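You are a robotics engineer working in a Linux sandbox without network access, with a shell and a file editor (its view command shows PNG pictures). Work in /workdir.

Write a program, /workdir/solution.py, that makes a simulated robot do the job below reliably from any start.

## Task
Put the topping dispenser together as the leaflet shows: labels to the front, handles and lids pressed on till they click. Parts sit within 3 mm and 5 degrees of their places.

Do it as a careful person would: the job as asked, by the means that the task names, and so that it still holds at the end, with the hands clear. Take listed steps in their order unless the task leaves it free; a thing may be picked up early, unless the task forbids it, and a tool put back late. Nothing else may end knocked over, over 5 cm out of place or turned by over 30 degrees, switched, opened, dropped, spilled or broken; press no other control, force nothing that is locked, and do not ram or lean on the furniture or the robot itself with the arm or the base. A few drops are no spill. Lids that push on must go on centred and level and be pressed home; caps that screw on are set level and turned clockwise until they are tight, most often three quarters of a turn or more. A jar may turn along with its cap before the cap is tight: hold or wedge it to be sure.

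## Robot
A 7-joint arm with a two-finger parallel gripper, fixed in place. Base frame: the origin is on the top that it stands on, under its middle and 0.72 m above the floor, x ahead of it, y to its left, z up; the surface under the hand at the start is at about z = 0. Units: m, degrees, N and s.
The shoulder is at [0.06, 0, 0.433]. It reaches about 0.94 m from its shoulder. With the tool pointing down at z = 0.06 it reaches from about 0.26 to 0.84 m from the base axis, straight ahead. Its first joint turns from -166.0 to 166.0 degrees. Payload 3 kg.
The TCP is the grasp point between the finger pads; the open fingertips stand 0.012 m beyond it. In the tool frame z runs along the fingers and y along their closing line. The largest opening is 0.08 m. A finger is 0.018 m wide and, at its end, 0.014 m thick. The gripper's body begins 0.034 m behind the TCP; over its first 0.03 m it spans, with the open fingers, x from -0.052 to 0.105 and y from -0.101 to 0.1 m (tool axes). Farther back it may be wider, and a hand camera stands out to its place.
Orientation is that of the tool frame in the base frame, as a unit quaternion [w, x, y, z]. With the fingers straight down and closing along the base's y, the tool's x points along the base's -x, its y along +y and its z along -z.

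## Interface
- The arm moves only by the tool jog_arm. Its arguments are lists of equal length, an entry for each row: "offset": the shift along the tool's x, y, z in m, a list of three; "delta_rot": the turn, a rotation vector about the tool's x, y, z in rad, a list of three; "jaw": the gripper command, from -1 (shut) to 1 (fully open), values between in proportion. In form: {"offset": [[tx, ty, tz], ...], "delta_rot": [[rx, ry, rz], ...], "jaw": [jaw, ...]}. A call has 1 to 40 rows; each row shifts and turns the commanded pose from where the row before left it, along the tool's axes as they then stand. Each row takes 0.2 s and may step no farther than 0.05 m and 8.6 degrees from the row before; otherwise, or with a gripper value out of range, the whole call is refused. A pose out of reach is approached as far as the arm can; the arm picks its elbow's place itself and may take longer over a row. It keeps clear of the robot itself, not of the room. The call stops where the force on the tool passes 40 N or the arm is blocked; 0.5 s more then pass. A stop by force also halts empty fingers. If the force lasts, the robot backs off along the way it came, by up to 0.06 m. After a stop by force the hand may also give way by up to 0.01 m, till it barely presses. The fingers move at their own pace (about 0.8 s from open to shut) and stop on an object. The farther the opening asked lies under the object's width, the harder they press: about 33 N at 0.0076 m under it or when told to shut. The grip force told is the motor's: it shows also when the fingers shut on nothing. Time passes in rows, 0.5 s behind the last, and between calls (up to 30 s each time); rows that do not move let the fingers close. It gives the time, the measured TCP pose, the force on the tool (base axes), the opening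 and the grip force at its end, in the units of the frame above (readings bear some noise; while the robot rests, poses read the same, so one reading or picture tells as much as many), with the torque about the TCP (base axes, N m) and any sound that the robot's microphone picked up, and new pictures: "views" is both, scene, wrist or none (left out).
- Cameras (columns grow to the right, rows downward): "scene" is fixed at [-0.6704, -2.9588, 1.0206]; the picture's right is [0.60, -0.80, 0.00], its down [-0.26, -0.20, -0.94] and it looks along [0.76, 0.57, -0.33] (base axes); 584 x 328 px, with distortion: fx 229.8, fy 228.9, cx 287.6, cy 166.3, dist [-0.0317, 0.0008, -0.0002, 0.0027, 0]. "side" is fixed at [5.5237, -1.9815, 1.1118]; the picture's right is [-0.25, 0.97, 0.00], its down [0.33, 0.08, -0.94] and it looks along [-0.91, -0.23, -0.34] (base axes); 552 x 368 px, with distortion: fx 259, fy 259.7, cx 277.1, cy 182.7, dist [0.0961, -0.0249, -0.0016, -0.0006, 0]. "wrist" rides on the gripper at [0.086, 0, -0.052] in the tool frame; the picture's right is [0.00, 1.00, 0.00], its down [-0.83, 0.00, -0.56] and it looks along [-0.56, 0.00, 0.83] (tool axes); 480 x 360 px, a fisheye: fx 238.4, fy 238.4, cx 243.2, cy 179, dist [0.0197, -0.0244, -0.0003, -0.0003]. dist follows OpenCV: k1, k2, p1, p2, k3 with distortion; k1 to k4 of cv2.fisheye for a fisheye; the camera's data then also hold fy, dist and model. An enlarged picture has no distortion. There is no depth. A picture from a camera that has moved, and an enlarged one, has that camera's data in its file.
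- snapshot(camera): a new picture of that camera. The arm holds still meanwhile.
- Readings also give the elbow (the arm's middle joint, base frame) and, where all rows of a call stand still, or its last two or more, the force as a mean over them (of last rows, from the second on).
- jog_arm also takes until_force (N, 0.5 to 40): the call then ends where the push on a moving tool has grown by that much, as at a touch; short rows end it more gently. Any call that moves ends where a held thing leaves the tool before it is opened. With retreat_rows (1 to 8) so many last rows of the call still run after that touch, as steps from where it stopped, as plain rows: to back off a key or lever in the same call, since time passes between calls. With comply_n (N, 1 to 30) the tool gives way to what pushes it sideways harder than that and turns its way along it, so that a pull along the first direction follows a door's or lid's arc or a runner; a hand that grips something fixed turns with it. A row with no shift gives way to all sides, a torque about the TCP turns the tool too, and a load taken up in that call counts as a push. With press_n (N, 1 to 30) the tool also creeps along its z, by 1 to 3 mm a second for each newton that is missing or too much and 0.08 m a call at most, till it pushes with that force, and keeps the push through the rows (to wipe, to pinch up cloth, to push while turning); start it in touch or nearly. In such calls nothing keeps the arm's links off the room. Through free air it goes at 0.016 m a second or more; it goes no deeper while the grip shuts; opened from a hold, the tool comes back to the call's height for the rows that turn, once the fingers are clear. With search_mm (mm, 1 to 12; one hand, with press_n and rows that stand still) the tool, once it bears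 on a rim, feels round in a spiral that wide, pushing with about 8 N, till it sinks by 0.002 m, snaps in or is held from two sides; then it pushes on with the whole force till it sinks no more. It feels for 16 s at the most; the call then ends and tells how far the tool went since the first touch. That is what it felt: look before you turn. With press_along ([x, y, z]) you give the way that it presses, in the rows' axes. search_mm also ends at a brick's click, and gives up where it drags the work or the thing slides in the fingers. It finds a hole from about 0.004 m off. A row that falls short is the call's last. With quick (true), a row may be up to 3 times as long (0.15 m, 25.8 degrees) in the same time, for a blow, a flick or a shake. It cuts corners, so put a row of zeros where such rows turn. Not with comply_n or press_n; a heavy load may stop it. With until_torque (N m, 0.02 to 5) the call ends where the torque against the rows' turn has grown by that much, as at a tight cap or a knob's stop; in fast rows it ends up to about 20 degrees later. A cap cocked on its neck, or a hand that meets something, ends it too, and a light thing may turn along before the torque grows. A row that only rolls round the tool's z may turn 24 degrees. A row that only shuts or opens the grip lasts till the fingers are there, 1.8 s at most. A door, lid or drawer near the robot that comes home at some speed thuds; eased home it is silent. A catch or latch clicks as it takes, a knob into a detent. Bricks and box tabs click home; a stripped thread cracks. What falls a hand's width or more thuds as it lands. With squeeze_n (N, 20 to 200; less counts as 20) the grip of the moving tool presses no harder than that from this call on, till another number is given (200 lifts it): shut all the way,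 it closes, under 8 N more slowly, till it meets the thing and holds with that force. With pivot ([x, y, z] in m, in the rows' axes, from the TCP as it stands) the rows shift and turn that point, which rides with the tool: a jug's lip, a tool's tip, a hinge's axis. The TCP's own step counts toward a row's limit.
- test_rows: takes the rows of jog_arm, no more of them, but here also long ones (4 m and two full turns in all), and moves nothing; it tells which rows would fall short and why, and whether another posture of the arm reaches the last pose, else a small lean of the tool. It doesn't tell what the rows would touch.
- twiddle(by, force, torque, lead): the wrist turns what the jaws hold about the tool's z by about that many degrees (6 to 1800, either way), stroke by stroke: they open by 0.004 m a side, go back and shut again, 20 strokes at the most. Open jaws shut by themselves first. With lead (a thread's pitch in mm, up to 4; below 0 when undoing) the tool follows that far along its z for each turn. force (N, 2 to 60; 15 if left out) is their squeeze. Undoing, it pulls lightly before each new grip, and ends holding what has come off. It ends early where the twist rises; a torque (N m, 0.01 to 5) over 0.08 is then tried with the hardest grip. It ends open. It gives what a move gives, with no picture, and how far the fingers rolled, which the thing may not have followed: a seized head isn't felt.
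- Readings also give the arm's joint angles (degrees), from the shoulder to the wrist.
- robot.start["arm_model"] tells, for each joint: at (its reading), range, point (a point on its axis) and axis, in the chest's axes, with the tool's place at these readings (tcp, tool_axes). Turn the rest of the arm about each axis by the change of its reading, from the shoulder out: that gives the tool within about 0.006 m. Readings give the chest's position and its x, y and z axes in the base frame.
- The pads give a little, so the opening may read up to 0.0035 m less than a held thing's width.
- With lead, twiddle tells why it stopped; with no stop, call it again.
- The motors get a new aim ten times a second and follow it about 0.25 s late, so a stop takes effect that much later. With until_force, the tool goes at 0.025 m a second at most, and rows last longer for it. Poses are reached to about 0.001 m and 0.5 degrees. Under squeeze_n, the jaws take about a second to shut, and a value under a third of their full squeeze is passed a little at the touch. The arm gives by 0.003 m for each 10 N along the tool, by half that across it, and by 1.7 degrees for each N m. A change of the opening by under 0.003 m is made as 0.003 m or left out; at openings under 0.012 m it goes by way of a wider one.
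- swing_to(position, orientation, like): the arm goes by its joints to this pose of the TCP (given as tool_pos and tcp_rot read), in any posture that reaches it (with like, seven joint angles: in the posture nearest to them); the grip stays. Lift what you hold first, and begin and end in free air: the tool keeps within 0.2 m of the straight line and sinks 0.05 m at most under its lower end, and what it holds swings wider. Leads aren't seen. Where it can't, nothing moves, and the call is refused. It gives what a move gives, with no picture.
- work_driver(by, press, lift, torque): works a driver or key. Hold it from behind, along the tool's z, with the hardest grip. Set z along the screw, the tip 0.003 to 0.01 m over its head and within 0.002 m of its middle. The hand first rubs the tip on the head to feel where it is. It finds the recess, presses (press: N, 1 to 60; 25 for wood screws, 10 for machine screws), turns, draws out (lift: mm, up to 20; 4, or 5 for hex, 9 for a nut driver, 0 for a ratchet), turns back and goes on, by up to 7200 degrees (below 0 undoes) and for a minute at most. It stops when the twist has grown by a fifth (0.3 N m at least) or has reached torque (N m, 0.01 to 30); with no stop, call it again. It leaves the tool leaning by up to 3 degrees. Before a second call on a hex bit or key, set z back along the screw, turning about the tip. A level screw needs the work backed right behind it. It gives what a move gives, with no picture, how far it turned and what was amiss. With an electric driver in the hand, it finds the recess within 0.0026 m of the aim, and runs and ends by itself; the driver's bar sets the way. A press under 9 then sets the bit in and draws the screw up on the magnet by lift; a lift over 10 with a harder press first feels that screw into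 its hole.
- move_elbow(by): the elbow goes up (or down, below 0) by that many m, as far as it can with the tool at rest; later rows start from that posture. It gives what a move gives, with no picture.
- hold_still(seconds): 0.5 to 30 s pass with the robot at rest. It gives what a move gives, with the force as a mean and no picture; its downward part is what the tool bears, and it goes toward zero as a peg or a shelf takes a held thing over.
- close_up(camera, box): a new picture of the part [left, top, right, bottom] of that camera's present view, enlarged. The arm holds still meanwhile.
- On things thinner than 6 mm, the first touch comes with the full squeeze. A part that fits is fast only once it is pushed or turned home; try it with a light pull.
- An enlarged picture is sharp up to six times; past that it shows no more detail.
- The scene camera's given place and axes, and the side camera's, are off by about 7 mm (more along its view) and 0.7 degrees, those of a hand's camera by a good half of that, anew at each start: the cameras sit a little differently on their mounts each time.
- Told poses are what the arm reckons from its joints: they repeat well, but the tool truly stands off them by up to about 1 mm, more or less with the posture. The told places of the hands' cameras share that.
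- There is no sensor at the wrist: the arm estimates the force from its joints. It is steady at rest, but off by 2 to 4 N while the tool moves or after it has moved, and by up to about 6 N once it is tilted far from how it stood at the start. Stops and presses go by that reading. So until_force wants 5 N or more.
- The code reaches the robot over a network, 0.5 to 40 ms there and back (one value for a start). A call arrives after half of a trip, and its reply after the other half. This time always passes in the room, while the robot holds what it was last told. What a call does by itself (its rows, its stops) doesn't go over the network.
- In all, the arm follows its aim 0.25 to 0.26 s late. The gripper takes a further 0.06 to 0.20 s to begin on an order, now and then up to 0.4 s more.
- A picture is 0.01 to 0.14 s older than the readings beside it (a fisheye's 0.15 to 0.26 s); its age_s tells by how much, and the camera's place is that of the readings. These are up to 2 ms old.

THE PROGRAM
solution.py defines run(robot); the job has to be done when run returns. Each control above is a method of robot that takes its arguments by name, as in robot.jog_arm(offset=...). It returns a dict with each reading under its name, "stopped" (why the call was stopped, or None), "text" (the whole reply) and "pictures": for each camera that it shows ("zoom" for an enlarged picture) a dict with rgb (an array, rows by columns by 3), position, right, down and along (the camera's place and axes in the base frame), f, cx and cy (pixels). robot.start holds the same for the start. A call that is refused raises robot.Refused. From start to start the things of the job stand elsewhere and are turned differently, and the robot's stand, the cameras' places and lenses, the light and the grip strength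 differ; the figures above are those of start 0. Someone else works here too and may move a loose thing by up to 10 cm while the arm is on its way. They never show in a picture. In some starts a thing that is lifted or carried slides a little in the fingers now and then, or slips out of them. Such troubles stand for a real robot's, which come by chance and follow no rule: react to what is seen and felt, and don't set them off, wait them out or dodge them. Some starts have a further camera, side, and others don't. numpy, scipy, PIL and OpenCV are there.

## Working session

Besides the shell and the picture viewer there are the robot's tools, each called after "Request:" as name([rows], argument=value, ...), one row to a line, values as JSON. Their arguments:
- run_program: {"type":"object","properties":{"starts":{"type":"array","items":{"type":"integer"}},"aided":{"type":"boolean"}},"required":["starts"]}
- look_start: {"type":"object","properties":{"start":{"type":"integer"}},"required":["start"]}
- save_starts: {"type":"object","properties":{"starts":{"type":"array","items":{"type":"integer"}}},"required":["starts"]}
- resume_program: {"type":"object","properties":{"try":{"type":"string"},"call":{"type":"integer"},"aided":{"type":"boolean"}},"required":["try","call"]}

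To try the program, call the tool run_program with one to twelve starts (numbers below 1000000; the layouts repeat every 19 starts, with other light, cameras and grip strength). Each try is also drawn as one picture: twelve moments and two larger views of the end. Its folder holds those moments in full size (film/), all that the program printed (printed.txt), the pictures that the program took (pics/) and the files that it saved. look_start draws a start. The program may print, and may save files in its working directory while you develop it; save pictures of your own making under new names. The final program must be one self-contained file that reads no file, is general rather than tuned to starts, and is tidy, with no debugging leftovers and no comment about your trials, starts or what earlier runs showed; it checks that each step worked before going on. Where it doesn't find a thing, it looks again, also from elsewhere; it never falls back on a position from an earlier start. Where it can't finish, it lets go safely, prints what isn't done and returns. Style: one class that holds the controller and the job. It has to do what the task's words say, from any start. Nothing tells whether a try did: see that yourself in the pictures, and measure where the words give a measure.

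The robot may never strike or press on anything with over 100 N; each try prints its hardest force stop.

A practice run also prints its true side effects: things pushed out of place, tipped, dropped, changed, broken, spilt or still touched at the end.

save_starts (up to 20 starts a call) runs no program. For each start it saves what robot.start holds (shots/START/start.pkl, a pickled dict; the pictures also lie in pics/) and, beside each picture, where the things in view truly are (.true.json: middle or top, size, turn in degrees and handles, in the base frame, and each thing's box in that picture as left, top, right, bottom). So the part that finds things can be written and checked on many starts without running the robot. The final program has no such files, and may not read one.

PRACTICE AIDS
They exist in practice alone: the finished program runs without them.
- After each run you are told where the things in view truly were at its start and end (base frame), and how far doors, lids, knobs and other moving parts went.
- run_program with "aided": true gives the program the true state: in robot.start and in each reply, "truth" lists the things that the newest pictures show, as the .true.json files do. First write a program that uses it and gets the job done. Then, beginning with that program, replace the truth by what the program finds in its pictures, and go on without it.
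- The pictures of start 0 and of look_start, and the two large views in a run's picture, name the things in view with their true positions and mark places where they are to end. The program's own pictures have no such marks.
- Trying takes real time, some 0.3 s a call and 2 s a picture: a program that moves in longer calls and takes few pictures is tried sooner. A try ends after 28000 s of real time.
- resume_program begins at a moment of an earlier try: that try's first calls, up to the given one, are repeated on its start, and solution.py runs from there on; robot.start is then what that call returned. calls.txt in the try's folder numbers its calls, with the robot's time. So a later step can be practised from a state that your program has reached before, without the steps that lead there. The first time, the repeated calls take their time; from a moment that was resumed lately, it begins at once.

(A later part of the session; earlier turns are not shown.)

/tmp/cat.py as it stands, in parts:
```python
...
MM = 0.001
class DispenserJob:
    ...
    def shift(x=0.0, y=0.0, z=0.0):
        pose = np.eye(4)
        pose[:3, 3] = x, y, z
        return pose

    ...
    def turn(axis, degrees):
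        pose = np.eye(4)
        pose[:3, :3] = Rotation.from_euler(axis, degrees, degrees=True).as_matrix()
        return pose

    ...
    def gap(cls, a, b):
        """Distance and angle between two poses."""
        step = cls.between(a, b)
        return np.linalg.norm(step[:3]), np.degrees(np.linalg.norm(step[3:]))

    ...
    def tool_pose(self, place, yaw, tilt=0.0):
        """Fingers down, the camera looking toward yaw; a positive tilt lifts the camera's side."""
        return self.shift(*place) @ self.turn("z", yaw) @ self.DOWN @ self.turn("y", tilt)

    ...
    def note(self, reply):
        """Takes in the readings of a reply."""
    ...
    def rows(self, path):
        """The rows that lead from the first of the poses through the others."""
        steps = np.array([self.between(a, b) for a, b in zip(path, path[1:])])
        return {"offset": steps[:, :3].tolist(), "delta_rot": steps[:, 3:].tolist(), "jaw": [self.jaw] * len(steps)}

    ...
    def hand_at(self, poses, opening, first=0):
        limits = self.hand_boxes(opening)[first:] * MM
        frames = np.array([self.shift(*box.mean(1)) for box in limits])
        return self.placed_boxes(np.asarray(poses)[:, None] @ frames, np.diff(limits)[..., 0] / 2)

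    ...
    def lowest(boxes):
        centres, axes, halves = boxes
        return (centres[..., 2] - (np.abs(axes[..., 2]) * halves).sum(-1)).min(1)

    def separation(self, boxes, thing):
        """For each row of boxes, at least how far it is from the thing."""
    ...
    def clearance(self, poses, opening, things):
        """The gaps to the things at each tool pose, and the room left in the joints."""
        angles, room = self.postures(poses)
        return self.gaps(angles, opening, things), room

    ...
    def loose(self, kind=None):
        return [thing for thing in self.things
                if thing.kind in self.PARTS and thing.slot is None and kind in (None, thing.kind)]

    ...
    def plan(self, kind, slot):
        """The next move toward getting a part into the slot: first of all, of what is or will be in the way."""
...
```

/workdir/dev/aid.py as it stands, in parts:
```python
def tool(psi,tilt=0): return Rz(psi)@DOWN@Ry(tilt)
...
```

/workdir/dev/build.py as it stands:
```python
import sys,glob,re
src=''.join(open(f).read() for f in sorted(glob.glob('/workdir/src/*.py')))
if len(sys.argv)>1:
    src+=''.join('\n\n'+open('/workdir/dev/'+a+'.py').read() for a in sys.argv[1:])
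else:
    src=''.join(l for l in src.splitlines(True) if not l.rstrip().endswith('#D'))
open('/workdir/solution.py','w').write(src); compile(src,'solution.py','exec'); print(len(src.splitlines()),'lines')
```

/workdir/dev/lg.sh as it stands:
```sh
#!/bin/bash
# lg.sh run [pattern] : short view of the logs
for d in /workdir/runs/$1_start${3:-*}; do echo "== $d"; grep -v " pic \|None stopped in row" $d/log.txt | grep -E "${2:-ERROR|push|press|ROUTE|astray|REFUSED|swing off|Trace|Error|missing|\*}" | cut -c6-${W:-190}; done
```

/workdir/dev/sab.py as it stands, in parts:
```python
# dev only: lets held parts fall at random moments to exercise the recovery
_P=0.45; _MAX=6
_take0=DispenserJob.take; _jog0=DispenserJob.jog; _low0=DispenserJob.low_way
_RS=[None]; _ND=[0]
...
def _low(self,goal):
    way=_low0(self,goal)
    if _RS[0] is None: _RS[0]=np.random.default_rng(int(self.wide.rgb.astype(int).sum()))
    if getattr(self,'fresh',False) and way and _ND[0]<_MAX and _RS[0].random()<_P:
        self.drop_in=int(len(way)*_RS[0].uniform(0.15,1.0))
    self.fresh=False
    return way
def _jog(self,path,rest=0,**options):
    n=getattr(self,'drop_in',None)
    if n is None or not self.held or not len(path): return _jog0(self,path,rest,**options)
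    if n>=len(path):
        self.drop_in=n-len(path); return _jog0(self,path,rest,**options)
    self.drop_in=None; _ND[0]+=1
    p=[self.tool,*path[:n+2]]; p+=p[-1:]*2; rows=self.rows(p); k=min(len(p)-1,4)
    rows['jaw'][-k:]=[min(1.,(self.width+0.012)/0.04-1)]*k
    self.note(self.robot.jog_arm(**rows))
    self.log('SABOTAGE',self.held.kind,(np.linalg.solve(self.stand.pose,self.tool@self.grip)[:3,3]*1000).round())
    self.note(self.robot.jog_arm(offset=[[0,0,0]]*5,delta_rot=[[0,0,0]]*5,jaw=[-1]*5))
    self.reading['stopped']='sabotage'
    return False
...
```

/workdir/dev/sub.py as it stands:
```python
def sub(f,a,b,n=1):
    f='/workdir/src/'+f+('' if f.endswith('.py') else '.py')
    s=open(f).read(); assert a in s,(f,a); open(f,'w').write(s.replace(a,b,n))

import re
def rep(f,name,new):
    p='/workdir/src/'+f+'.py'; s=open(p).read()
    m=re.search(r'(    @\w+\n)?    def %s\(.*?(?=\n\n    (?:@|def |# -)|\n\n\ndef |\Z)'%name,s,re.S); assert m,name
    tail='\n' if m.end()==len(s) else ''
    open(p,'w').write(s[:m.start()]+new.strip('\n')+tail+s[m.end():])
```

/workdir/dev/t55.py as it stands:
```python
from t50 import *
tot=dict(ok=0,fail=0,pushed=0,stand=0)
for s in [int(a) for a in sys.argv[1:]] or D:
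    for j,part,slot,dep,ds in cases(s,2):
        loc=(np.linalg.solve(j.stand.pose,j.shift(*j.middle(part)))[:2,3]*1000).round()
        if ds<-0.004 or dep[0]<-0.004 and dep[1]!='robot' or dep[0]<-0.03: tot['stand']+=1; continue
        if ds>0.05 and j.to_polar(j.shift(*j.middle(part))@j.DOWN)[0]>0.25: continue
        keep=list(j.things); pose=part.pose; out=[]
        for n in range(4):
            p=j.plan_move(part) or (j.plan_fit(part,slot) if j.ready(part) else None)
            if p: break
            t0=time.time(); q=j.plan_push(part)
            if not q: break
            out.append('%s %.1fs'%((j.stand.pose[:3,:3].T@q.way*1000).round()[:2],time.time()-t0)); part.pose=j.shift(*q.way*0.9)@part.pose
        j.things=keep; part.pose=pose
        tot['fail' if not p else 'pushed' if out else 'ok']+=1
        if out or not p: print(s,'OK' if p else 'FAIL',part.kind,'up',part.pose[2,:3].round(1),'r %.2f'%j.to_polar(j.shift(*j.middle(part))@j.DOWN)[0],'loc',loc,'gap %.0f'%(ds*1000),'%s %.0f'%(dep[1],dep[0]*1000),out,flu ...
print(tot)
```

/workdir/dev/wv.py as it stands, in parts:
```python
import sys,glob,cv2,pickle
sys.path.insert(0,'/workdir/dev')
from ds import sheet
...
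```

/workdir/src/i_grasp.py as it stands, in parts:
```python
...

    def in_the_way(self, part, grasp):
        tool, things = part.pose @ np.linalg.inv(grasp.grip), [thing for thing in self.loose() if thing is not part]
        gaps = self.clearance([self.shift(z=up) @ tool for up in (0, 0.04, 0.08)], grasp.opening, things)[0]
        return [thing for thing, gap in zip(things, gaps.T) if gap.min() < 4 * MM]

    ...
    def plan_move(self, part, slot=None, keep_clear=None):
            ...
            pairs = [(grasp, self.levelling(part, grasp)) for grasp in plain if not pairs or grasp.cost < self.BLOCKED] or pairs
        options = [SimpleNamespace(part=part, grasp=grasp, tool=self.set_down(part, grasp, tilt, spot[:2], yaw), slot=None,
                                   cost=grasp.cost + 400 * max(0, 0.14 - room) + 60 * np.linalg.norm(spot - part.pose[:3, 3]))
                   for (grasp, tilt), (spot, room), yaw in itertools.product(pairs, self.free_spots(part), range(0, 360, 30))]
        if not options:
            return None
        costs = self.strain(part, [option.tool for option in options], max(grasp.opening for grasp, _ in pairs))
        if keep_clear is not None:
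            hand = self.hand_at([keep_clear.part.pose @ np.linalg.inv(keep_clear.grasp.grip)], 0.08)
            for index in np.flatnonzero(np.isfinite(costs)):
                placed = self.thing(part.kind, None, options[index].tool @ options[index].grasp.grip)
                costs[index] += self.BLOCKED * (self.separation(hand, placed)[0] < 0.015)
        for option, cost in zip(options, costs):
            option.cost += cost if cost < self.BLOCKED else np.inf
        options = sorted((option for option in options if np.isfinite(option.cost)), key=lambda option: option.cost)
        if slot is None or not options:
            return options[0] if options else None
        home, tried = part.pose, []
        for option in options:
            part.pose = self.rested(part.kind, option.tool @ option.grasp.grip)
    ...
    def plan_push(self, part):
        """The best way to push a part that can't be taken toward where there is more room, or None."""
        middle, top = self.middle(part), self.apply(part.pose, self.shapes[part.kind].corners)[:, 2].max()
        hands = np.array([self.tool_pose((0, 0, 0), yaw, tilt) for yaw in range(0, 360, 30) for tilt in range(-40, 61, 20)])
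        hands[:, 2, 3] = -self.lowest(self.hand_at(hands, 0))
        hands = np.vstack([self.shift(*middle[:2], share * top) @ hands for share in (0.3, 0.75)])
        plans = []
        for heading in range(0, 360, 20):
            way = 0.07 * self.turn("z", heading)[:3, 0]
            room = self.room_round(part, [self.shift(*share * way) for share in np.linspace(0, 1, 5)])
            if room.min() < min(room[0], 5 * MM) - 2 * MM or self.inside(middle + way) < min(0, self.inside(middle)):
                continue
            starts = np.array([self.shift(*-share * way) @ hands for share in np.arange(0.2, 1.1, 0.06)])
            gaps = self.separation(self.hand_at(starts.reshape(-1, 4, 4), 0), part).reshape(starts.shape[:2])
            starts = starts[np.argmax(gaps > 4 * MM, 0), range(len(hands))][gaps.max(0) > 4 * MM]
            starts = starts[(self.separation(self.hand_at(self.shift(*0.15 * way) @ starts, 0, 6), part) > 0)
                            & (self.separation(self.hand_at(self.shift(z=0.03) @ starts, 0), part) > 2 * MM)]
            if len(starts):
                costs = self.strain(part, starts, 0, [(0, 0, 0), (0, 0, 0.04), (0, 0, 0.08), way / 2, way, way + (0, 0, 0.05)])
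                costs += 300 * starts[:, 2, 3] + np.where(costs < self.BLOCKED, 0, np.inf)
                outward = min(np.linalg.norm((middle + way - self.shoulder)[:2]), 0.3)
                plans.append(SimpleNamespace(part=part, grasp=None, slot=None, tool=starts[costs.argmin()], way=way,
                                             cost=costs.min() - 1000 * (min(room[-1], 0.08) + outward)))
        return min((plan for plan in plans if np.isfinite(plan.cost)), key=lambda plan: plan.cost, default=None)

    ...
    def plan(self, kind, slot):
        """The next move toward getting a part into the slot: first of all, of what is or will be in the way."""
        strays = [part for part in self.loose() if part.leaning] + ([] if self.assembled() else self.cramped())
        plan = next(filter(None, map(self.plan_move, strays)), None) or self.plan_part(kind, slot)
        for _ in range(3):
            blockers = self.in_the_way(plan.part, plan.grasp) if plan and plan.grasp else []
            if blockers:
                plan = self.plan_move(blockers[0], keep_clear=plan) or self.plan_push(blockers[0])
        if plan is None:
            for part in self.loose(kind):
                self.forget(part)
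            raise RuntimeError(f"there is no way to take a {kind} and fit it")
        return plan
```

```bash
cd /workdir && cat > /tmp/e2.py <<'EOF'
import sys; sys.path.insert(0,'/workdir/dev')
from sub import *
sub('i_grasp','''        hands = np.array([self.tool_pose((0, 0, 0), yaw, tilt) for yaw in range(0, 360, 30) for tilt in range(-40, 61, 20)])
''','''        axes = self.shift(*-self.stand.pose[:3, 3]) @ self.stand.pose
        hands = axes @ [self.tool_pose((0, 0, 0), yaw, tilt) for yaw in range(0, 360, 30) for tilt in range(-45, 61, 15)]
''')
sub('i_grasp','''        for heading in range(0, 360, 20):
            way = 0.07 * self.turn("z", heading)[:3, 0]
''','''        for heading in range(0, 360, 15):
            way = 0.07 * (axes @ self.turn("z", heading))[:3, 0]
''')
sub('i_grasp','''                costs += 300 * starts''','''                self.log("push", heading, len(starts), costs.min())  #D
                costs += 300 * starts''')
EOF
python3 /tmp/e2.py; export OMP_NUM_THREADS=1; sed -i 's/t0=time.time(); q=j.plan_push(part)/t0=time.time(); L=[]; j.log=lambda *a:L.append("%d:%d:%.0f"%a[1:]); q=j.plan_push(part); j.log=lambda *a:0/; s/,out,flush=True)/,out,"" if p else " ".join(L),"in %.2f"%j.inside(j.middle(part)),flush=True)/' dev/t55.py; (timeout 550 python3 dev/t55.py 0 1 2 3 4 5 6 7 8 9 > /tmp/o1 2>&1 &  timeout 550 python3 dev/t55.py 10 11 12 13 14 15 16 17 18 > /tmp/o2 2>&1; wait); cat /tmp/o1 /tmp/o2 | grep -v " OK "
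```

```text
0 FAIL handle up [0. 1. 0.] r 0.45 loc [-119.   28.] gap -3 stand -3 [] 90:188:inf 105:189:inf 120:187:inf 180:188:inf 195:189:inf 225:188:inf 240:187:inf 255:189:inf 270:188:inf in 0.06
2 FAIL hopper up [ 0.  0. -1.] r 0.25 loc [  26. -117.] gap 15 stand 15 [] 0:94:inf 180:94:inf 195:98:inf 210:94:inf 225:96:inf 240:93:inf 255:96:inf 285:98:inf 300:94:inf 315:96:inf 330:93:inf 345:96:inf in 0.16
4 FAIL wheel up [0. 0. 1.] r 0.43 loc [67. 81.] gap -4 stand -4 [] 45:168:inf 60:168:inf 75:170:inf 90:172:inf 105:172:inf in 0.09
4 FAIL handle up [0. 0. 1.] r 0.37 loc [125.  48.] gap 1 stand 1 [] 0:181:inf 15:183:inf 60:181:inf 75:183:inf 90:181:190 270:181:190 285:184:208 300:182:inf 315:184:inf 330:181:inf 345:183:inf in 0.14
5 FAIL wheel up [0. 0. 1.] r 0.33 loc [-128.  -18.] gap 0 stand 0 [] 90:168:176 105:171:inf 120:168:inf 135:168:inf 255:168:inf 270:168:182 in 0.15
8 FAIL hopper up [-0.  1.  0.] r 0.70 loc [133.  73.] gap 0 stand 0 []  in -0.01
9 FAIL wheel up [0. 0. 1.] r 0.49 loc [-50.  89.] gap 4 stand 4 [] 0:169:160 15:168:169 30:169:183 180:168:160 in 0.12
{'ok': 47, 'fail': 7, 'pushed': 5, 'stand': 74}
13 FAIL handle up [0. 1. 0.] r 0.20 loc [-61. 166.] gap 82 robot -14 [] 210:187:inf 225:189:inf 240:188:inf 255:189:inf 270:187:inf 285:188:inf 300:187:inf 315:189:inf 330:188:inf 345:189:inf in 0.06
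14 FAIL wheel up [0. 0. 1.] r 0.33 loc [ -52. -106.] gap 22 hopper 6 [] 0:168:150 15:168:151 165:172:151 180:168:150 330:170:153 345:169:151 in 0.15
14 FAIL wheel up [0. 0. 1.] r 0.19 loc [-145.   -1.] gap 13 stand 13 [] 165:170:inf 180:174:inf 195:172:inf 210:171:inf 225:169:inf 240:168:inf 255:167:inf 270:169:inf in 0.17
14 FAIL lid up [ 0.6  0.  -0.8] r 0.28 loc [-8. 94.] gap -1 stand -1 [] 0:176:inf in 0.04
16 FAIL hopper up [ 0.  0. -1.] r 0.22 loc [ 57. 102.] gap 2 stand 2 [] 75:95:inf 90:94:inf 105:97:inf 120:94:inf 135:96:inf 150:93:inf 165:95:inf 180:94:inf in 0.14
{'ok': 43, 'fail': 5, 'pushed': 2, 'stand': 77}
```

```bash
cd /workdir && cat > /tmp/e3.py <<'EOF'
import sys; sys.path.insert(0,'/workdir/dev')
from sub import *
sub('i_grasp','''        hands[:, 2, 3] = -self.lowest(self.hand_at(hands, 0))
''','''        hands[:, :3, 3] = np.c_[-0.012 * hands[:, :2, 2], -self.lowest(self.hand_at(hands, 0))]
''')
sub('i_grasp','''                self.log("push", heading, len(starts), costs.min())  #D
                costs += 300 * starts[:, 2, 3] + np.where(costs < self.BLOCKED, 0, np.inf)
''','''                self.log("shove", heading, len(starts), costs.min())  #D
                costs += 300 * starts[:, 2, 3]
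''')
rep('i_grasp','in_the_way','''
    def passes(self, plan):
        """The tool poses that the hand passes at the plan's part, and its opening there."""
        if plan.grasp is None:
            tools, opening = [self.shift(*share * plan.way) @ plan.tool for share in (0, 0.5, 1)], 0
        else:
            tools, opening = [plan.part.pose @ np.linalg.inv(plan.grasp.grip)], plan.grasp.opening
        return [self.shift(z=up) @ tool for tool in tools for up in (0, 0.04, 0.08)], opening

    def in_the_way(self, plan):
        things = [thing for thing in self.loose() if thing is not plan.part]
        gaps = self.clearance(*self.passes(plan), things)[0]
        return [thing for thing, gap in zip(things, gaps.T) if gap.min() < 4 * MM]
''')
sub('i_grasp','''            hand = self.hand_at([keep_clear.part.pose @ np.linalg.inv(keep_clear.grasp.grip)], 0.08)
''','''            hand = self.hand_at(*self.passes(keep_clear))
''')
sub('i_grasp','''(self.separation(hand, placed)[0] < 0.015)''','''(self.separation(hand, placed).min() < 0.015)''')
sub('i_grasp','''self.in_the_way(plan.part, plan.grasp) if plan and plan.grasp else []''','''self.in_the_way(plan) if plan else []''')
EOF
python3 /tmp/e3.py; export OMP_NUM_THREADS=1;  (timeout 550 python3 dev/t55.py 0 1 2 3 4 5 6 7 8 9 > /tmp/o1 2>&1 &  timeout 550 python3 dev/t55.py 10 11 12 13 14 15 16 17 18 > /tmp/o2 2>&1; wait); cat /tmp/o1 /tmp/o2 | grep -v " OK " | cut -c1-120; python3 dev/t41.py 18 6 | cut -c1-250
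```

```text
2 FAIL hopper up [ 0.  0. -1.] r 0.25 loc [  26. -117.] gap 15 stand 15 [] 0:101:inf 180:101:inf 195:100:inf 210:101:inf
4 FAIL wheel up [0. 0. 1.] r 0.43 loc [67. 81.] gap -4 stand -4 [] 45:172:inf 60:170:inf 75:172:inf 90:174:inf 105:173:i
8 FAIL hopper up [-0.  1.  0.] r 0.70 loc [133.  73.] gap 0 stand 0 []  in -0.01
{'ok': 47, 'fail': 3, 'pushed': 9, 'stand': 74}
13 FAIL handle up [0. 1. 0.] r 0.20 loc [-61. 166.] gap 82 robot -14 [] 210:187:inf 225:189:inf 240:188:inf 255:189:inf 
14 FAIL lid up [ 0.6  0.  -0.8] r 0.28 loc [-8. 94.] gap -1 stand -1 [] 0:177:inf in 0.04
16 FAIL hopper up [ 0.  0. -1.] r 0.22 loc [ 57. 102.] gap 2 stand 2 [] 75:97:inf 90:98:inf 105:100:inf 120:100:inf 135:
{'ok': 43, 'fail': 3, 'pushed': 4, 'stand': 77}
18 CH f1 h2|CH f1 h1|WH f2 h4 c151|WH f2 h4 c156|mv-ha f2 h1 c231|HA f2 h5 c160|mv-ha f2 h2 c142|HA f2 c62|HO f2|HO f2 h1|LI f2 h1|LI f2 43s 0.6
6 mv-ho f1 c98|CH f1 h1|CH f2|WH f2 h1 c76|mv-wh f2 c95|WH f1|mv-ha f2 h2 c154|HA f2 FLOWN c79|mv-ha f1 h3 c122|HA f2 h2|HO f2 h2|HO f2 h1|LI f1|LI f1 h1 36s 0.3
```

```bash
cd /workdir && python3 - <<'EOF'
s=open('dev/sab.py').read()
s=s.replace("self.drop_in=int(len(way)*_RS[0].uniform(0.15,1.0))","self.drop_in=int(len(way)*_RS[0].uniform(0.1,1.0)) if _RS[0].random()<0.7 else len(way)-int(_RS[0].integers(0,4))")
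s=s.replace("_P=0.45; _MAX=6","_P=0.4; _MAX=4")
s=s.replace("    self.note(self.robot.jog_arm(offset=[[0,0,0]]*5,delta_rot=[[0,0,0]]*5,jaw=[-1]*5))",
"    up=(self.tool[:3,:3].T@[0,0,0.012]).tolist(); self.note(self.robot.jog_arm(offset=[up]*3+[[0,0,0]]*5,delta_rot=[[0,0,0]]*8,jaw=rows['jaw'][-1:]*3+[-1]*5))")
open('dev/sab.py','w').write(s)
EOF
python3 dev/build.py dbg sab
```

```text
2129 lines
```

Request:
run_program(starts=[26,29,30,31,33,37], aided=true)

```text
start 26: the program ran to its end; ended at 1433 s after 753 calls; force stops 0; side effects: none; picture: runs/031_start26/film.png
truly, at the start (base frame, m): dispenser stand middle [0.264, 0.259, 0.053], turned -102.0 degrees; chute middle [0.46, 0.236, 0.042], turned -174.0 degrees; paddle wheel middle [0.455, 0.043, 0.018], turned -161.0 degrees; green hopper middle [0.238, 0.535, 0.048], turned 69.0 degrees; chute middle [0.354, 0.443, 0.042], turned 162.0 degrees; paddle wheel middle [0.495, 0.49, 0.018], turned -161.0 degrees; orange hopper middle [0.34, 0.018, 0.048], turned -152.0 degrees; dispenser handle middle [0.385, 0.171, 0.01], turned 97.0 degrees; hopper lid middle [0.472, -0.058, 0.013], turned 70.0 degrees; dispenser handle middle [0.49, 0.327, 0.01], turned 95.0 degrees; hopper lid middle [0.445, 0.591, 0.013], turned 95.0 degrees
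truly, at the end (base frame, m): dispenser stand middle [0.264, 0.259, 0.053], turned -102.0 degrees; chute middle [0.278, 0.308, 0.119], turned -101.0 degrees; paddle wheel middle [0.27, 0.31, 0.13], turned -101.0 degrees; green hopper middle [0.278, 0.308, 0.199], turned -101.0 degrees; chute middle [0.258, 0.21, 0.119], turned 78.0 degrees; paddle wheel middle [0.251, 0.212, 0.13], turned -101.0 degrees; orange hopper middle [0.258, 0.21, 0.199], turned -102.0 degrees; dispenser handle middle [0.215, 0.218, 0.13], turned 79.0 degrees; hopper lid middle [0.278, 0.308, 0.252], turned -11.0 degrees; dispenser handle middle [0.235, 0.316, 0.13], turned 79.0 degrees; hopper lid middle [0.258, 0.21, 0.252], turned -12.0 degrees
truly, parts that move: breakfast box left inner wall turns from 90 (shut) to 0 (open) degrees: 0 at the start, 0 to 0 on the way, 0 at the end; breakfast box left wall top turns from 90 (shut) to 0 (open) degrees: 0 at the start, 0 to 0 on the way, 0 at the end; breakfast box left outer wall turns from 90 (shut) to 0 (open) degrees: -0 at the start, -0 to -0 on the way, -0 at the end; breakfast box left front ear turns from 90 (shut) to 0 (open) degrees: -0 at the start, -0 to -0 on the way, -0 at the end; breakfast box left back ear turns from 90 (shut) to 0 (open) degrees: 0 at the start, 0 to 0 on the way, 0 at the end
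The dispenser is put together.

start 29: the program ran to its end; ended at 1240 s after 724 calls; force stops 0; side effects: none; picture: runs/031_start29/film.png
truly, at the start (base frame, m): dispenser stand middle [0.327, 0.21, 0.053], turned 93.0 degrees; chute middle [0.394, 0.041, 0.042], turned -118.0 degrees; paddle wheel middle [0.513, 0.047, 0.018], turned 157.0 degrees; green hopper middle [0.282, 0.549, 0.048], turned -178.0 degrees; chute middle [0.32, 0.404, 0.042], turned -114.0 degrees; paddle wheel middle [0.509, 0.301, 0.018], turned 154.0 degrees; orange hopper middle [0.343, -0.072, 0.048], turned 144.0 degrees; dispenser handle middle [0.438, 0.208, 0.01], turned -36.0 degrees; hopper lid middle [0.524, -0.088, 0.013], turned 163.0 degrees; dispenser handle middle [0.438, 0.135, 0.01], turned 141.0 degrees; hopper lid middle [0.509, 0.554, 0.013], turned -118.0 degrees
truly, at the end (base frame, m): dispenser stand middle [0.327, 0.21, 0.053], turned 93.0 degrees; chute middle [0.328, 0.16, 0.119], turned -86.0 degrees; paddle wheel middle [0.513, 0.047, 0.018], turned 157.0 degrees; green hopper middle [0.282, 0.549, 0.048], turned -178.0 degrees; chute middle [0.372, 0.425, 0.028], turned 30.0 degrees; paddle wheel middle [0.54, 0.307, 0.018], turned 162.0 degrees; orange hopper middle [0.343, -0.072, 0.048], turned 144.0 degrees; dispenser handle middle [0.435, 0.204, 0.01], turned -34.0 degrees; hopper lid middle [0.524, -0.088, 0.013], turned 163.0 degrees; dispenser handle middle [0.438, 0.135, 0.01], turned 141.0 degrees; hopper lid middle [0.509, 0.554, 0.013], turned -118.0 degrees; leaflet middle [0.097, 0.473, 0.133], turned 102.0 degrees
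truly, parts that move: breakfast box left inner wall turns from 90 (shut) to 0 (open) degrees: 0 at the start, 0 to 0 on the way, 0 at the end; breakfast box left wall top turns from 90 (shut) to 0 (open) degrees: 0 at the start, 0 to 0 on the way, 0 at the end; breakfast box left outer wall turns from 90 (shut) to 0 (open) degrees: -0 at the start, -0 to -0 on the way, -0 at the end; breakfast box left front ear turns from 90 (shut) to 0 (open) degrees: -0 at the start, -0 to -0 on the way, -0 at the end
Stopped: no chute could be brought into place
Not fitted: right chute, left wheel, right wheel, left handle, right handle, left hopper, right hopper, left lid, right lid

start 30: the program ran to its end; ended at 1214 s after 681 calls; force stops 0; side effects: none; picture: runs/031_start30/film.png
truly, at the start (base frame, m): dispenser stand middle [0.35, 0.331, 0.053], turned 111.0 degrees; chute middle [0.375, -0.052, 0.042], turned -44.0 degrees; paddle wheel middle [0.505, 0.084, 0.018], turned -159.0 degrees; green hopper middle [0.284, 0.522, 0.048], turned -163.0 degrees; chute middle [0.51, 0.302, 0.042], turned 112.0 degrees; paddle wheel middle [0.395, 0.55, 0.018], turned -153.0 degrees; orange hopper middle [0.263, 0.081, 0.048], turned -86.0 degrees; dispenser handle middle [0.542, 0.183, 0.01], turned 74.0 degrees; hopper lid middle [0.523, -0.03, 0.013], turned -70.0 degrees; dispenser handle middle [0.489, 0.386, 0.01], turned -79.0 degrees; hopper lid middle [0.479, 0.55, 0.013], turned -94.0 degrees
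truly, at the end (base frame, m): dispenser stand middle [0.35, 0.332, 0.053], turned 111.0 degrees; chute middle [0.365, 0.284, 0.119], turned -69.0 degrees; paddle wheel middle [0.371, 0.287, 0.13], turned 111.0 degrees; green hopper middle [0.365, 0.284, 0.199], turned 111.0 degrees; chute middle [0.329, 0.377, 0.119], turned 111.0 degrees; paddle wheel middle [0.336, 0.38, 0.13], turned 111.0 degrees; orange hopper middle [0.329, 0.377, 0.199], turned 111.0 degrees; dispenser handle middle [0.405, 0.3, 0.13], turned 111.0 degrees; hopper lid middle [0.365, 0.284, 0.252], turned -159.0 degrees; dispenser handle middle [0.369, 0.393, 0.13], turned -69.0 degrees; hopper lid middle [0.329, 0.377, 0.252], turned -159.0 degrees; leaflet middle [0.078, 0.44, 0.133], turned 107.0 degrees
truly, parts that move: breakfast box left inner wall turns from 90 (shut) to 0 (open) degrees: 0 at the start, 0 to 0 on the way, 0 at the end; breakfast box left wall top turns from 90 (shut) to 0 (open) degrees: 0 at the start, 0 to 0 on the way, 0 at the end; breakfast box left outer wall turns from 90 (shut) to 0 (open) degrees: -0 at the start, -0 to -0 on the way, -0 at the end; breakfast box left front ear turns from 90 (shut) to 0 (open) degrees: -0 at the start, -0 to -0 on the way, -0 at the end; breakfast box left back ear turns from 90 (shut) to 0 (open) degrees: 0 at the start, 0 to 0 on the way, 0 at the end
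The dispenser is put together.

start 31: the program ran to its end; ended at 1140 s after 619 calls; force stops 0; side effects: none; picture: runs/031_start31/film.png
truly, at the start (base frame, m): dispenser stand middle [0.454, -0.035, 0.053], turned 128.0 degrees; chute middle [0.304, -0.074, 0.042], turned -120.0 degrees; paddle wheel middle [0.395, -0.343, 0.018], turned 111.0 degrees; green hopper middle [0.503, 0.105, 0.048], turned -55.0 degrees; chute middle [0.61, 0.052, 0.042], turned 41.0 degrees; paddle wheel middle [0.659, -0.015, 0.018], turned 151.0 degrees; orange hopper middle [0.309, -0.305, 0.048], turned -137.0 degrees; dispenser handle middle [0.463, -0.206, 0.01], turned 175.0 degrees; hopper lid middle [0.319, -0.418, 0.013], turned 60.0 degrees; dispenser handle middle [0.588, -0.128, 0.01], turned 123.0 degrees; hopper lid middle [0.768, 0.026, 0.013], turned 71.0 degrees; leaflet middle [0.337, 0.241, 0.133], turned 57.0 degrees; apple juice pack middle [0.735, 0.318, 0.016], turned 129.0 degrees
truly, at the end (base frame, m): dispenser stand middle [0.454, -0.035, 0.053], turned 128.0 degrees; chute middle [0.483, -0.076, 0.119], turned -52.0 degrees; paddle wheel middle [0.489, -0.071, 0.13], turned 128.0 degrees; green hopper middle [0.483, -0.076, 0.199], turned 128.0 degrees; chute middle [0.421, 0.003, 0.119], turned -52.0 degrees; paddle wheel middle [0.428, 0.008, 0.13], turned 128.0 degrees; orange hopper middle [0.421, 0.003, 0.199], turned 128.0 degrees; dispenser handle middle [0.456, 0.03, 0.13], turned 128.0 degrees; hopper lid middle [0.421, 0.003, 0.252], turned -142.0 degrees; dispenser handle middle [0.517, -0.048, 0.13], turned 128.0 degrees; hopper lid middle [0.483, -0.076, 0.252], turned -142.0 degrees
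truly, parts that move: breakfast box left inner wall turns from 90 (shut) to 0 (open) degrees: 0 at the start, 0 to 0 on the way, 0 at the end; breakfast box left wall top turns from 90 (shut) to 0 (open) degrees: 0 at the start, 0 to 0 on the way, 0 at the end; breakfast box left outer wall turns from 90 (shut) to 0 (open) degrees: -0 at the start, -0 to -0 on the way, -0 at the end; breakfast box left front ear turns from 90 (shut) to 0 (open) degrees: -0 at the start, -0 to -0 on the way, -0 at the end
The dispenser is put together.

start 33: the program ran to its end; ended at 1382 s after 760 calls; force stops 0; side effects: none; picture: runs/031_start33/film.png
truly, at the start (base frame, m): dispenser stand middle [0.246, 0.254, 0.053], turned 79.0 degrees; chute middle [0.347, 0.021, 0.042], turned 69.0 degrees; paddle wheel middle [0.501, 0.04, 0.018], turned 164.0 degrees; green hopper middle [0.377, 0.484, 0.048], turned -94.0 degrees; chute middle [0.275, 0.428, 0.042], turned -76.0 degrees; paddle wheel middle [0.479, 0.463, 0.018], turned -173.0 degrees; orange hopper middle [0.394, 0.136, 0.048], turned -80.0 degrees; dispenser handle middle [0.465, 0.186, 0.01], turned -63.0 degrees; hopper lid middle [0.469, -0.073, 0.013], turned -157.0 degrees; dispenser handle middle [0.366, 0.416, 0.01], turned 166.0 degrees; hopper lid middle [0.393, 0.688, 0.013], turned -146.0 degrees
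truly, at the end (base frame, m): dispenser stand middle [0.246, 0.254, 0.053], turned 79.0 degrees; chute middle [0.253, 0.305, 0.119], turned 79.0 degrees; green hopper middle [0.233, 0.206, 0.199], turned 79.0 degrees; chute middle [0.234, 0.206, 0.119], turned 79.0 degrees; orange hopper middle [0.253, 0.304, 0.199], turned 79.0 degrees; dispenser handle middle [0.295, 0.297, 0.13], turned 79.0 degrees; hopper lid middle [0.233, 0.206, 0.252], turned 169.0 degrees; hopper lid middle [0.253, 0.304, 0.252], turned 79.0 degrees; leaflet middle [0.033, 0.474, 0.133], turned 85.0 degrees
truly, parts that move: breakfast box left inner wall turns from 90 (shut) to 0 (open) degrees: 0 at the start, 0 to 0 on the way, 0 at the end; breakfast box left outer wall turns from 90 (shut) to 0 (open) degrees: -0 at the start, -0 to -0 on the way, -0 at the end; breakfast box left wall top turns from 90 (shut) to 0 (open) degrees: 0 at the start, 0 to 0 on the way, 0 at the end; breakfast box left back ear turns from 90 (shut) to 0 (open) degrees: 0 at the start, 0 to 0 on the way, 0 at the end; breakfast box left front ear turns from 90 (shut) to 0 (open) degrees: -0 at the start, -0 to -0 on the way, -0 at the end
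The dispenser is put together.

start 37: the program ran to its end; ended at 962 s after 486 calls; force stops 0; side effects: topper wheel0 on the floor; picture: runs/031_start37/film.png
truly, at the start (base frame, m): dispenser stand middle [0.28, 0.224, 0.053], turned -33.0 degrees; chute middle [0.352, -0.05, 0.042], turned -95.0 degrees; paddle wheel middle [0.43, 0.018, 0.018], turned 171.0 degrees; green hopper middle [0.388, 0.638, 0.048], turned -77.0 degrees; chute middle [0.279, 0.402, 0.042], turned 132.0 degrees; paddle wheel middle [0.376, 0.438, 0.018], turned 163.0 degrees; orange hopper middle [0.292, 0.035, 0.048], turned 68.0 degrees; dispenser handle middle [0.462, 0.112, 0.01], turned 18.0 degrees; hopper lid middle [0.457, -0.071, 0.013], turned -80.0 degrees; dispenser handle middle [0.483, 0.376, 0.01], turned -88.0 degrees; hopper lid middle [0.404, 0.555, 0.013], turned 92.0 degrees
truly, at the end (base frame, m): dispenser stand middle [0.28, 0.224, 0.053], turned -33.0 degrees; chute middle [0.324, 0.2, 0.119], turned -33.0 degrees; paddle wheel middle [1.509, 0.044, -0.702], turned -101.0 degrees; green hopper middle [0.388, 0.638, 0.048], turned -77.0 degrees; chute middle [0.24, 0.254, 0.119], turned -33.0 degrees; paddle wheel middle [0.236, 0.248, 0.13], turned -32.0 degrees; orange hopper middle [0.292, 0.035, 0.048], turned 68.0 degrees; dispenser handle middle [0.462, 0.112, 0.01], turned 18.0 degrees; hopper lid middle [0.457, -0.071, 0.013], turned -80.0 degrees; dispenser handle middle [0.483, 0.376, 0.01], turned -88.0 degrees; hopper lid middle [0.404, 0.555, 0.013], turned 92.0 degrees
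truly, parts that move: breakfast box left inner wall turns from 90 (shut) to 0 (open) degrees: 0 at the start, 0 to 0 on the way, 0 at the end; breakfast box left front ear turns from 90 (shut) to 0 (open) degrees: -0 at the start, -0 to -0 on the way, -0 at the end; breakfast box left back ear turns from 90 (shut) to 0 (open) degrees: 0 at the start, 0 to 0 on the way, 0 at the end; breakfast box left lid wing turns from 90 (shut) to 0 (open) degrees: 0 at the start, 0 to 0 on the way, 0 at the end
Stopped: no wheel is to be seen
Not fitted: left wheel, right wheel, left handle, right handle, left hopper, right hopper, left lid, right lid
```

```bash
cd /workdir && W=150 dev/lg.sh 031 "ERROR|DROPPED|SABOTAGE|HANGING|unsettled|REFUSED|tumbled|SHOVE" | cut -c1-150
```

```text
== /workdir/runs/031_start26
 133 SABOTAGE chute [50.00 2.00 127.00]
 136 ERROR chute 1 the arm was stopped
 138 DROPPED chute [0.257 0.209 0.163] T[13.10 -3.80 72.70] y0.5 t33
 213 tumbled 0.84 3
 213 found tumbled chute 0.804 [0.245 0.212 0.132] T[0.5 -0.5 -0.4] y0.3 t33
 246 SABOTAGE chute [4.00 71.00 145.00]
 249 ERROR chute 1 the arm was stopped
 251 DROPPED chute [0.335 0.24 0.181] T[38.30 23.90 76.70] y7.8 t90
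 355 tumbled 0.838 3
 355 found tumbled chute 0.624 [0.275 0.195 0.133] T[0.8 0.3 -0.2] y-0.2 t90
 392 SABOTAGE chute [-8.00 169.00 130.00]
 395 ERROR chute 1 the arm was stopped
 396 DROPPED chute [0.432 0.232 0.165] T[-52.40 33.70 133.50] y32.6 t90
 483 unsettled [-0.1 0.4 1.00 0.1 0.2 -0.1] [54.30 -1.50 -11.30 166.10 32.50 31.50 24.50]
 561 SABOTAGE chute [-35.00 186.00 33.00]
 564 ERROR chute 0 the arm was stopped
 566 DROPPED chute [0.455 0.256 0.069] T[22.70 21.60 73.70] y11.9 t67
 838 unsettled [-0.5 -0.3 10.80 0 0.1 0.1] [-29.20 42.20 22.10 139.80 14.60 10.80 45.70] [0.9 2.10 0.8] clock: 837.5
 838 ERROR wheel 0 the hand can't get down to the wheel
 913 ERROR wheel 0 the arm was stopped
 914 DROPPED wheel [0.429 0.074 0.049] T[-13.70 17.70 31.10] y4.3 t90
1084 unsettled [0.7 -0.8 -0.1 -0.2 -0.1 0.1] [63.30 11.80 6.70 163.80 -71.10 38.40 -32.90]
1290 unsettled [0.3 1.00 0.5 -0.2 -0.1 -0.3] [82.40 -7.50 -29.30 159.80 -7.80 27.50 71.10]
== /workdir/runs/031_start29
 120 ERROR chute 0 the arm was stopped
 121 DROPPED chute [0.424 0.362 0.028] T[-33.40 -16.30 19.30] y0.3 t15
 196 SABOTAGE chute [-0 -29.00 129.00]
 199 ERROR chute 0 the arm was stopped
 201 DROPPED chute [0.356 0.211 0.165] T[-41.00 170.20 164.90] y28.9 t0
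 280 SABOTAGE chute [-173.00 -56.00 101.00]
 283 ERROR chute 0 the arm was stopped
 285 DROPPED chute [0.395 0.04 0.137] T[-0.2 -1.40 137.00] y-0.2 t0
 361 SABOTAGE chute [-50.00 2.00 128.00]
 365 ERROR chute 0 the arm was stopped
 366 DROPPED chute [0.328 0.16 0.163] T[1.00 0.5 86.10] y0.5 t0
 430 tumbled 0.812 3
 430 found tumbled chute 0.761 [0.327 0.16 0.118] T[0.4 0.5 -0.6] y0.9 t0
 572 SABOTAGE chute [248.00 -40.00 58.00]
 575 ERROR chute 1 the arm was stopped
 576 DROPPED chute [0.351 0.46 0.094] T[-2.70 7.90 65.60] y-1.2 t90
== /workdir/runs/031_start30
 196 SABOTAGE chute [-41.00 -110.00 79.00]
 199 ERROR chute 1 the arm was stopped
 200 DROPPED chute [0.467 0.334 0.113] T[-3.50 3.60 113.10] y-6.0 t0
 301 ERROR wheel 0 it isn't where it lay
 508 SABOTAGE handle [-6.00 -148.00 117.00]
 511 ERROR handle 0 the arm was stopped
 512 DROPPED handle [0.489 0.379 0.152] T[-52.80 195.50 142.20] y58.5 t0
 572 SABOTAGE handle [-161.00 -121.00 49.00]
 576 ERROR handle 0 the arm was stopped
 577 DROPPED handle [0.52 0.224 0.085] T[-50.80 -38.70 74.50] y-12.1 t180
 633 SABOTAGE handle [-128.00 -146.00 48.00]
 636 ERROR handle 0 the arm was stopped
 638 DROPPED handle [0.531 0.265 0.083] T[-23.80 1.50 67.20] y5.1 t87
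1017 REFUSED it found no way there; nothing moved
== /workdir/runs/031_start31
 183 SABOTAGE chute [-50.00 3.00 127.00]
 186 ERROR chute 0 the arm was stopped
 188 DROPPED chute [0.483 -0.078 0.164] T[-0.2 -1.50 86.90] y-0.1 t0
 277 tumbled 0.88 3
 277 found tumbled chute 0.733 [0.484 -0.077 0.119] T[0.7 -0.5 0.2] y-0.2 t0
 311 SABOTAGE chute [-31.00 167.00 29.00]
 314 ERROR chute 0 the arm was stopped
 316 DROPPED chute [0.343 -0.164 0.067] T[-5.60 -6.10 66.60] y-3.1 t0
 385 SABOTAGE chute [-24.00 115.00 125.00]
 388 ERROR chute 0 the arm was stopped
 390 DROPPED chute [0.379 -0.125 0.162] T[-42.00 -128.00 84.50] y-63.9 t0
 634 REFUSED it found no way there; nothing moved
 733 SABOTAGE handle [-74.00 -163.00 39.00]
 736 ERROR handle 0 the arm was stopped
 738 DROPPED handle [0.628 0.008 0.075] T[2.00 40.80 65.10] y-26.1 t180
 794 ERROR handle 0 the handle has moved
== /workdir/runs/031_start33
 127 ERROR chute 0 the arm was stopped
 129 DROPPED chute [0.278 0.069 0.03] T[29.40 -8.30 16.20] y-0.6 t12
 203 SABOTAGE chute [-109.00 -6.00 126.00]
 206 ERROR chute 0 the arm was stopped
 208 DROPPED chute [0.232 0.147 0.162] T[-21.20 92.40 175.40] y-45.9 t90
 275 SABOTAGE chute [165.00 -37.00 67.00]
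 278 ERROR chute 0 the arm was stopped
 280 DROPPED chute [0.314 0.41 0.102] T[41.90 -141.60 115.60] y31.3 t90
 344 SABOTAGE chute [-206.00 -12.00 69.00]
 348 ERROR chute 0 the arm was stopped
 349 DROPPED chute [0.22 0.05 0.104] T[-26.70 1.10 89.80] y19.1 t90
 407 ERROR chute 0 the chute's slots are on its other sides
 453 SABOTAGE chute [75.00 -162.00 13.00]
 456 ERROR chute 0 the chute slipped out of the fingers
 458 DROPPED chute [0.421 0.296 0.048] T[1.50 0.2 47.60] y-0.1 t0
 727 ERROR wheel 0 the arm was stopped
 728 DROPPED wheel [0.42 0.3 0.08] T[2.20 -6.90 61.70] y0.7 t90
 818 unsettled [0.5 -0.1 12.00 0.4 0 -0] [33.60 51.70 10.00 111.50 4.60 11.70 -62.50] [0.8 0.3 2.40] clock: 817.7
 818 ERROR wheel 1 the hand can't get down to the wheel
 941 ERROR handle 0 the arm was stopped
 942 DROPPED handle [0.41 0.369 0.087] T[-15.00 -79.30 76.90] y-5.7 t180
== /workdir/runs/031_start37
 261 SABOTAGE wheel [-50.00 -4.00 181.00]
 264 ERROR wheel 0 the arm was stopped
 266 DROPPED wheel [0.236 0.248 0.216] T[0.1 0.1 86.10] y-0.9 t90
 313 tumbled 0.314 3
 313 not found tumbled wheel 0.318 [0.251 0.257 0.142] T[15.40 9.40 11.50] y179.4 t90
 336 tumbled 0.478 3
 336 not found tumbled wheel 0.24 [0.23 0.253 0.076] T[-200.10 235.10 57.80] y53.1 t90
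 336 REFUSED it found no way there; nothing moved
 385 tumbled 0.425 3
 385 not found tumbled wheel 0.33 [0.236 0.25 0.126] T[0.2 2.30 -3.90] y-4.6 t90
 410 tumbled 0.412 3
 410 not found tumbled wheel 0.281 [0.237 0.246 0.114] T[0.9 -1.60 -16.00] y-1.5 t90
 457 tumbled 0.361 3
 457 not found tumbled wheel 0.346 [0.25 0.255 0.141] T[13.70 7.20 10.80] y-179.9 t90
 505 SABOTAGE wheel [63.00 167.00 108.00]
 508 ERROR wheel 0 the arm was stopped
 510 DROPPED wheel [0.423 0.331 0.143] T[187.50 82.60 12.60] y-103.7 t90
 544 tumbled 0.385 3
 544 not found tumbled wheel 0.258 [0.243 0.246 0.138] T[7.20 -1.70 8.30] y179.6 t90
 567 tumbled 0.931 3
 567 found tumbled wheel 0.252 [0.203 0.277 0.039] T[-33.10 29.20 -91.40] y123.8 t90
 613 tumbled 0.325 3
 613 not found tumbled wheel 0.279 [0.226 0.252 0.147] T[-9.90 3.90 17.40] y178.5 t90
 613 REFUSED it found no way there; nothing moved
 671 tumbled 0.605 3
 671 found tumbled wheel 0.289 [0.235 0.248 0.129] T[-1.00 0.4 -1.10] y-0.5 t90
 671 ERROR wheel 0 there is no way to take a wheel and fit it
 731 tumbled 0.413 3
 731 not found tumbled wheel 0.334 [0.241 0.251 0.115] T[5.40 3.10 -14.80] y-172.0 t90
 778 tumbled 0.402 3
 778 not found tumbled wheel 0.317 [0.237 0.251 0.121] T[0.6 3.30 -8.90] y179.5 t90
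 805 tumbled 0.469 3
 805 not found tumbled wheel 0.246 [0.217 0.246 0.111] T[-19.30 -2.30 -18.70] y-106.9 t90
 828 tumbled 0.383 3
 828 not found tumbled wheel 0.236 [0.244 0.247 0.138] T[7.60 -1.10 8.30] y-0.6 t90
 828 REFUSED it found no way there; nothing moved
 885 tumbled 0.358 3
 885 not found tumbled wheel 0.333 [0.242 0.244 0.138] T[5.90 -3.80 8.50] y139.5 t90
 885 ERROR wheel 0 no wheel is to be seen
 900 ERROR wheel 0 no wheel is to be seen
 904 ERROR wheel 0 no wheel is to be seen
 909 ERROR wheel 0 no wheel is to be seen
 913 ERROR wheel 0 no wheel is to be seen
 918 ERROR wheel 0 no wheel is to be seen
 922 ERROR wheel 0 no wheel is to be seen
 927 ERROR wheel 0 no wheel is to be seen
 931 ERROR wheel 0 no wheel is to be seen
 936 ERROR wheel 0 no wheel is to be seen
 939 ERROR wheel 0 no wheel is to be seen
 941 ERROR wheel 0 no wheel is to be seen
 943 ERROR wheel 0 no wheel is to be seen
 945 ERROR wheel 0 no wheel is to be seen
 946 ERROR wheel 0 no wheel is to be seen
 948 ERROR wheel 0 no wheel is to be seen
 950 ERROR wheel 0 no wheel is to be seen
 952 ERROR wheel 0 no wheel is to be seen
 954 ERROR wheel 0 no wheel is to be seen
 955 ERROR wheel 0 no wheel is to be seen
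 957 ERROR wheel 0 no wheel is to be seen
```

```bash
cd /workdir && grep -v "pic " runs/031_start29/log.txt | awk '$2>572 && $2<800' | cut -c6-170 | head -50; echo; grep -B9 -A3 "can't get down" runs/031_start26/log.txt runs/031_start33/log.txt -h | cut -c6-200
```

```text
 575 ERROR chute 1 the arm was stopped
 576 DROPPED chute [0.351 0.46 0.094] T[-2.70 7.90 65.60] y-1.2 t90
 595 still hopper 3 0.62
 595 still lid 3 0.893
 611 study chute 0.865 1.00
 611 found chute black 0.816 [0.375 0.417 0.028] T[-0.3 0.6 -0] y0.2 t90
 611 PLAN chute 1 chute move 0 79.12 [0.528 54.03 0.028 65.97 0 0]
 620 look chute 0.78 [0.7 -0.8 0.1 -0 0 -0.1] T[0.4 -0.2 0.1] y0.2 t90
 620 slots 0.78 0.615
 630 look chute 0.88 [-0.3 -0.5 0.4 -0 -0 0.3] T[0.3 -0.6 0.4] y0.4 t90
 630 slots 0.88 0.584
 632 width 0.0559 [1.78 0.04 0.75]
 634 creep (4 [5.00])
 636 grip chute 0.9 [0.5 0.3 -0.7 -0.2 -0.1 -0.1] 0.9 [0.5 0.4 -0.7 -0.2 -0.1 -0.1] T[-0.1 0.3 0.8] y0.1 t90
 645   * None stopped in row 9: the force on the tool changed by as much as was asked; the commanded pos [-0.5 0.6 2.10]
 645 put chute [0.2 0.8 0.2 0.1 -0.1 -0] [-0.5 0.6 2.10]
 650 PLAN chute 1 chute move 0 78.54 [0.528 54.03 0.028 65.97 0 0]
 654 look chute 0.776 [0.3 0.2 0 -0 0 0] T[-0.4 0.5 0] y0.1 t90
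 654 slots 0.776 0.613
 664 look chute 0.877 [-0.5 -0.2 0.2 -0 0 0.3] T[-0.7 0.4 0.2] y0.3 t90
 664 slots 0.877 0.58
 666 width 0.0559 [-0.81 0.77 0.99]
 668 creep (4 [5.00])
 670 grip chute 0.891 [0.2 0.1 -0.7 0 0.1 -0.1] 0.894 [0.2 0.1 -0.7 0 0.1 -0.1] T[-0.2 -0.5 0.6] y-0.0 t90
 675   * None stopped in row 9: the force on the tool changed by as much as was asked; the commanded pos [0.8 0.4 0.8]
 675 put chute [-0.5 -0.4 0.3 0.2 0 0.4] [0.8 0.4 0.8]
 680 PLAN chute 1 chute move 0 78.58 [0.528 54.03 0.028 65.97 0 0]
 684 look chute 0.772 [0.1 0.4 0.1 0 -0 -0] T[-0.2 -0.2 0.1] y0.5 t90
 684 slots 0.772 0.61
 694 look chute 0.878 [-0.3 -0.5 0.2 -0 0 0.2] T[-0.4 -0.6 0.2] y0.7 t90
 694 slots 0.878 0.584
 696 width 0.0559 [0.61 0.96 0.93]
 698 creep (4 [4.00])
 700 grip chute 0.907 [0.1 0.1 -1.00 0.2 -0.5 0.1] 0.908 [0.1 0 -0.9 0.2 -0.5 0.1] T[-0.5 -0.1 0.1] y-0.2 t90
 705 put chute [-0.2 0.4 0.2 -0.2 -0.1 -0.1] [-1.00 1.04 4.49]
 710 PLAN chute 1 chute move 0 78.54 [0.528 54.03 0.028 65.97 0 0]
 714 look chute 0.769 [0.4 -0.2 0.1 -0 -0 0.1] T[0.3 0 0.1] y-0.1 t90
 714 slots 0.769 0.612
 721 look chute 0.859 [-0.2 -0.1 0.1 -0 -0 0.2] T[0.1 -0 0.1] y0.0 t90
 721 slots 0.859 0.582
 723 width 0.0559 [-0.32 1.19 -0.01]
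 725 creep (4 [4.00])
 727 grip chute 0.895 [0.6 0.2 -0.6 0.1 -0.5 -0.2] 0.897 [0.6 0.2 -0.5 0.1 -0.5 -0.2] T[-0.6 -0.4 0.1] y0.1 t90
 732   * None stopped in row 9: the force on the tool changed by as much as was asked; the commanded pos [0.12 1.39 5.24]
 732 put chute [0.2 0.2 -0.2 -0.3 0 -0.1] [0.12 1.39 5.24]
 737 PLAN chute 1 chute move 0 78.51 [0.528 54.03 0.028 65.97 0 0]
 741 look chute 0.778 [0.3 0.5 -0.2 0 0 -0.1] T[-0.3 0.1 -0.2] y0.0 t90
 741 slots 0.778 0.61
 751 look chute 0.881 [-0.4 -0.4 0.1 -0 -0 0.2] T[-0.6 -0.2 0.1] y0.2 t90
 751 slots 0.881 0.589

pos: [0.4675, 0.005, 0.0285]
ot: [-0.142, 0.575, 0.799, 0.101]
_force: [0.9, 2.1, 0.8]
_torque: [-0.1, 0.07, 0.09]
width: 0.0295
er_force: 0.5
 angles: [-29.2, 42.2, 22.1, 139.8, 14.6, 10.8, 45.7]
: [0.31, -0.104, 0.6159]
s allow a turn about
 838 ERROR wheel 0 the hand can't get down to the wheel
 842 PLAN wheel 0 hopper move -20 51.53 [0.562 54.26 0.08 155.74 -0 -20.00]
 854 look hopper 0.808 [0.2 -0.2 -0.4 0 0 -0] T[0.9 -0 -0.4] y-179.7 t0
 854    pic 62

pos: [0.4857, 0.4232, 0.0297]
ot: [-0.06, 0.748, -0.657, -0.068]
_force: [0.8, 0.3, 2.4]
_torque: [0.05, 0.01, 0.12]
width: 0.0303
er_force: 0.1
 angles: [33.6, 51.7, 10.0, 111.5, 4.6, 11.7, -62.5]
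: [0.3001, 0.1771, 0.5649]
s allow a turn ab
 818 ERROR wheel 1 the hand can't get down to the wheel
 822 PLAN wheel 1 hopper move 0 30.10 [0.569 65.97 0.08 54.03 0 0]
 833 look hopper 0.897 [0.3 -0.4 -0.1 0 0 0.1] T[1.50 -0.1 -0.9] y179.6 t0
 833    pic 53
```

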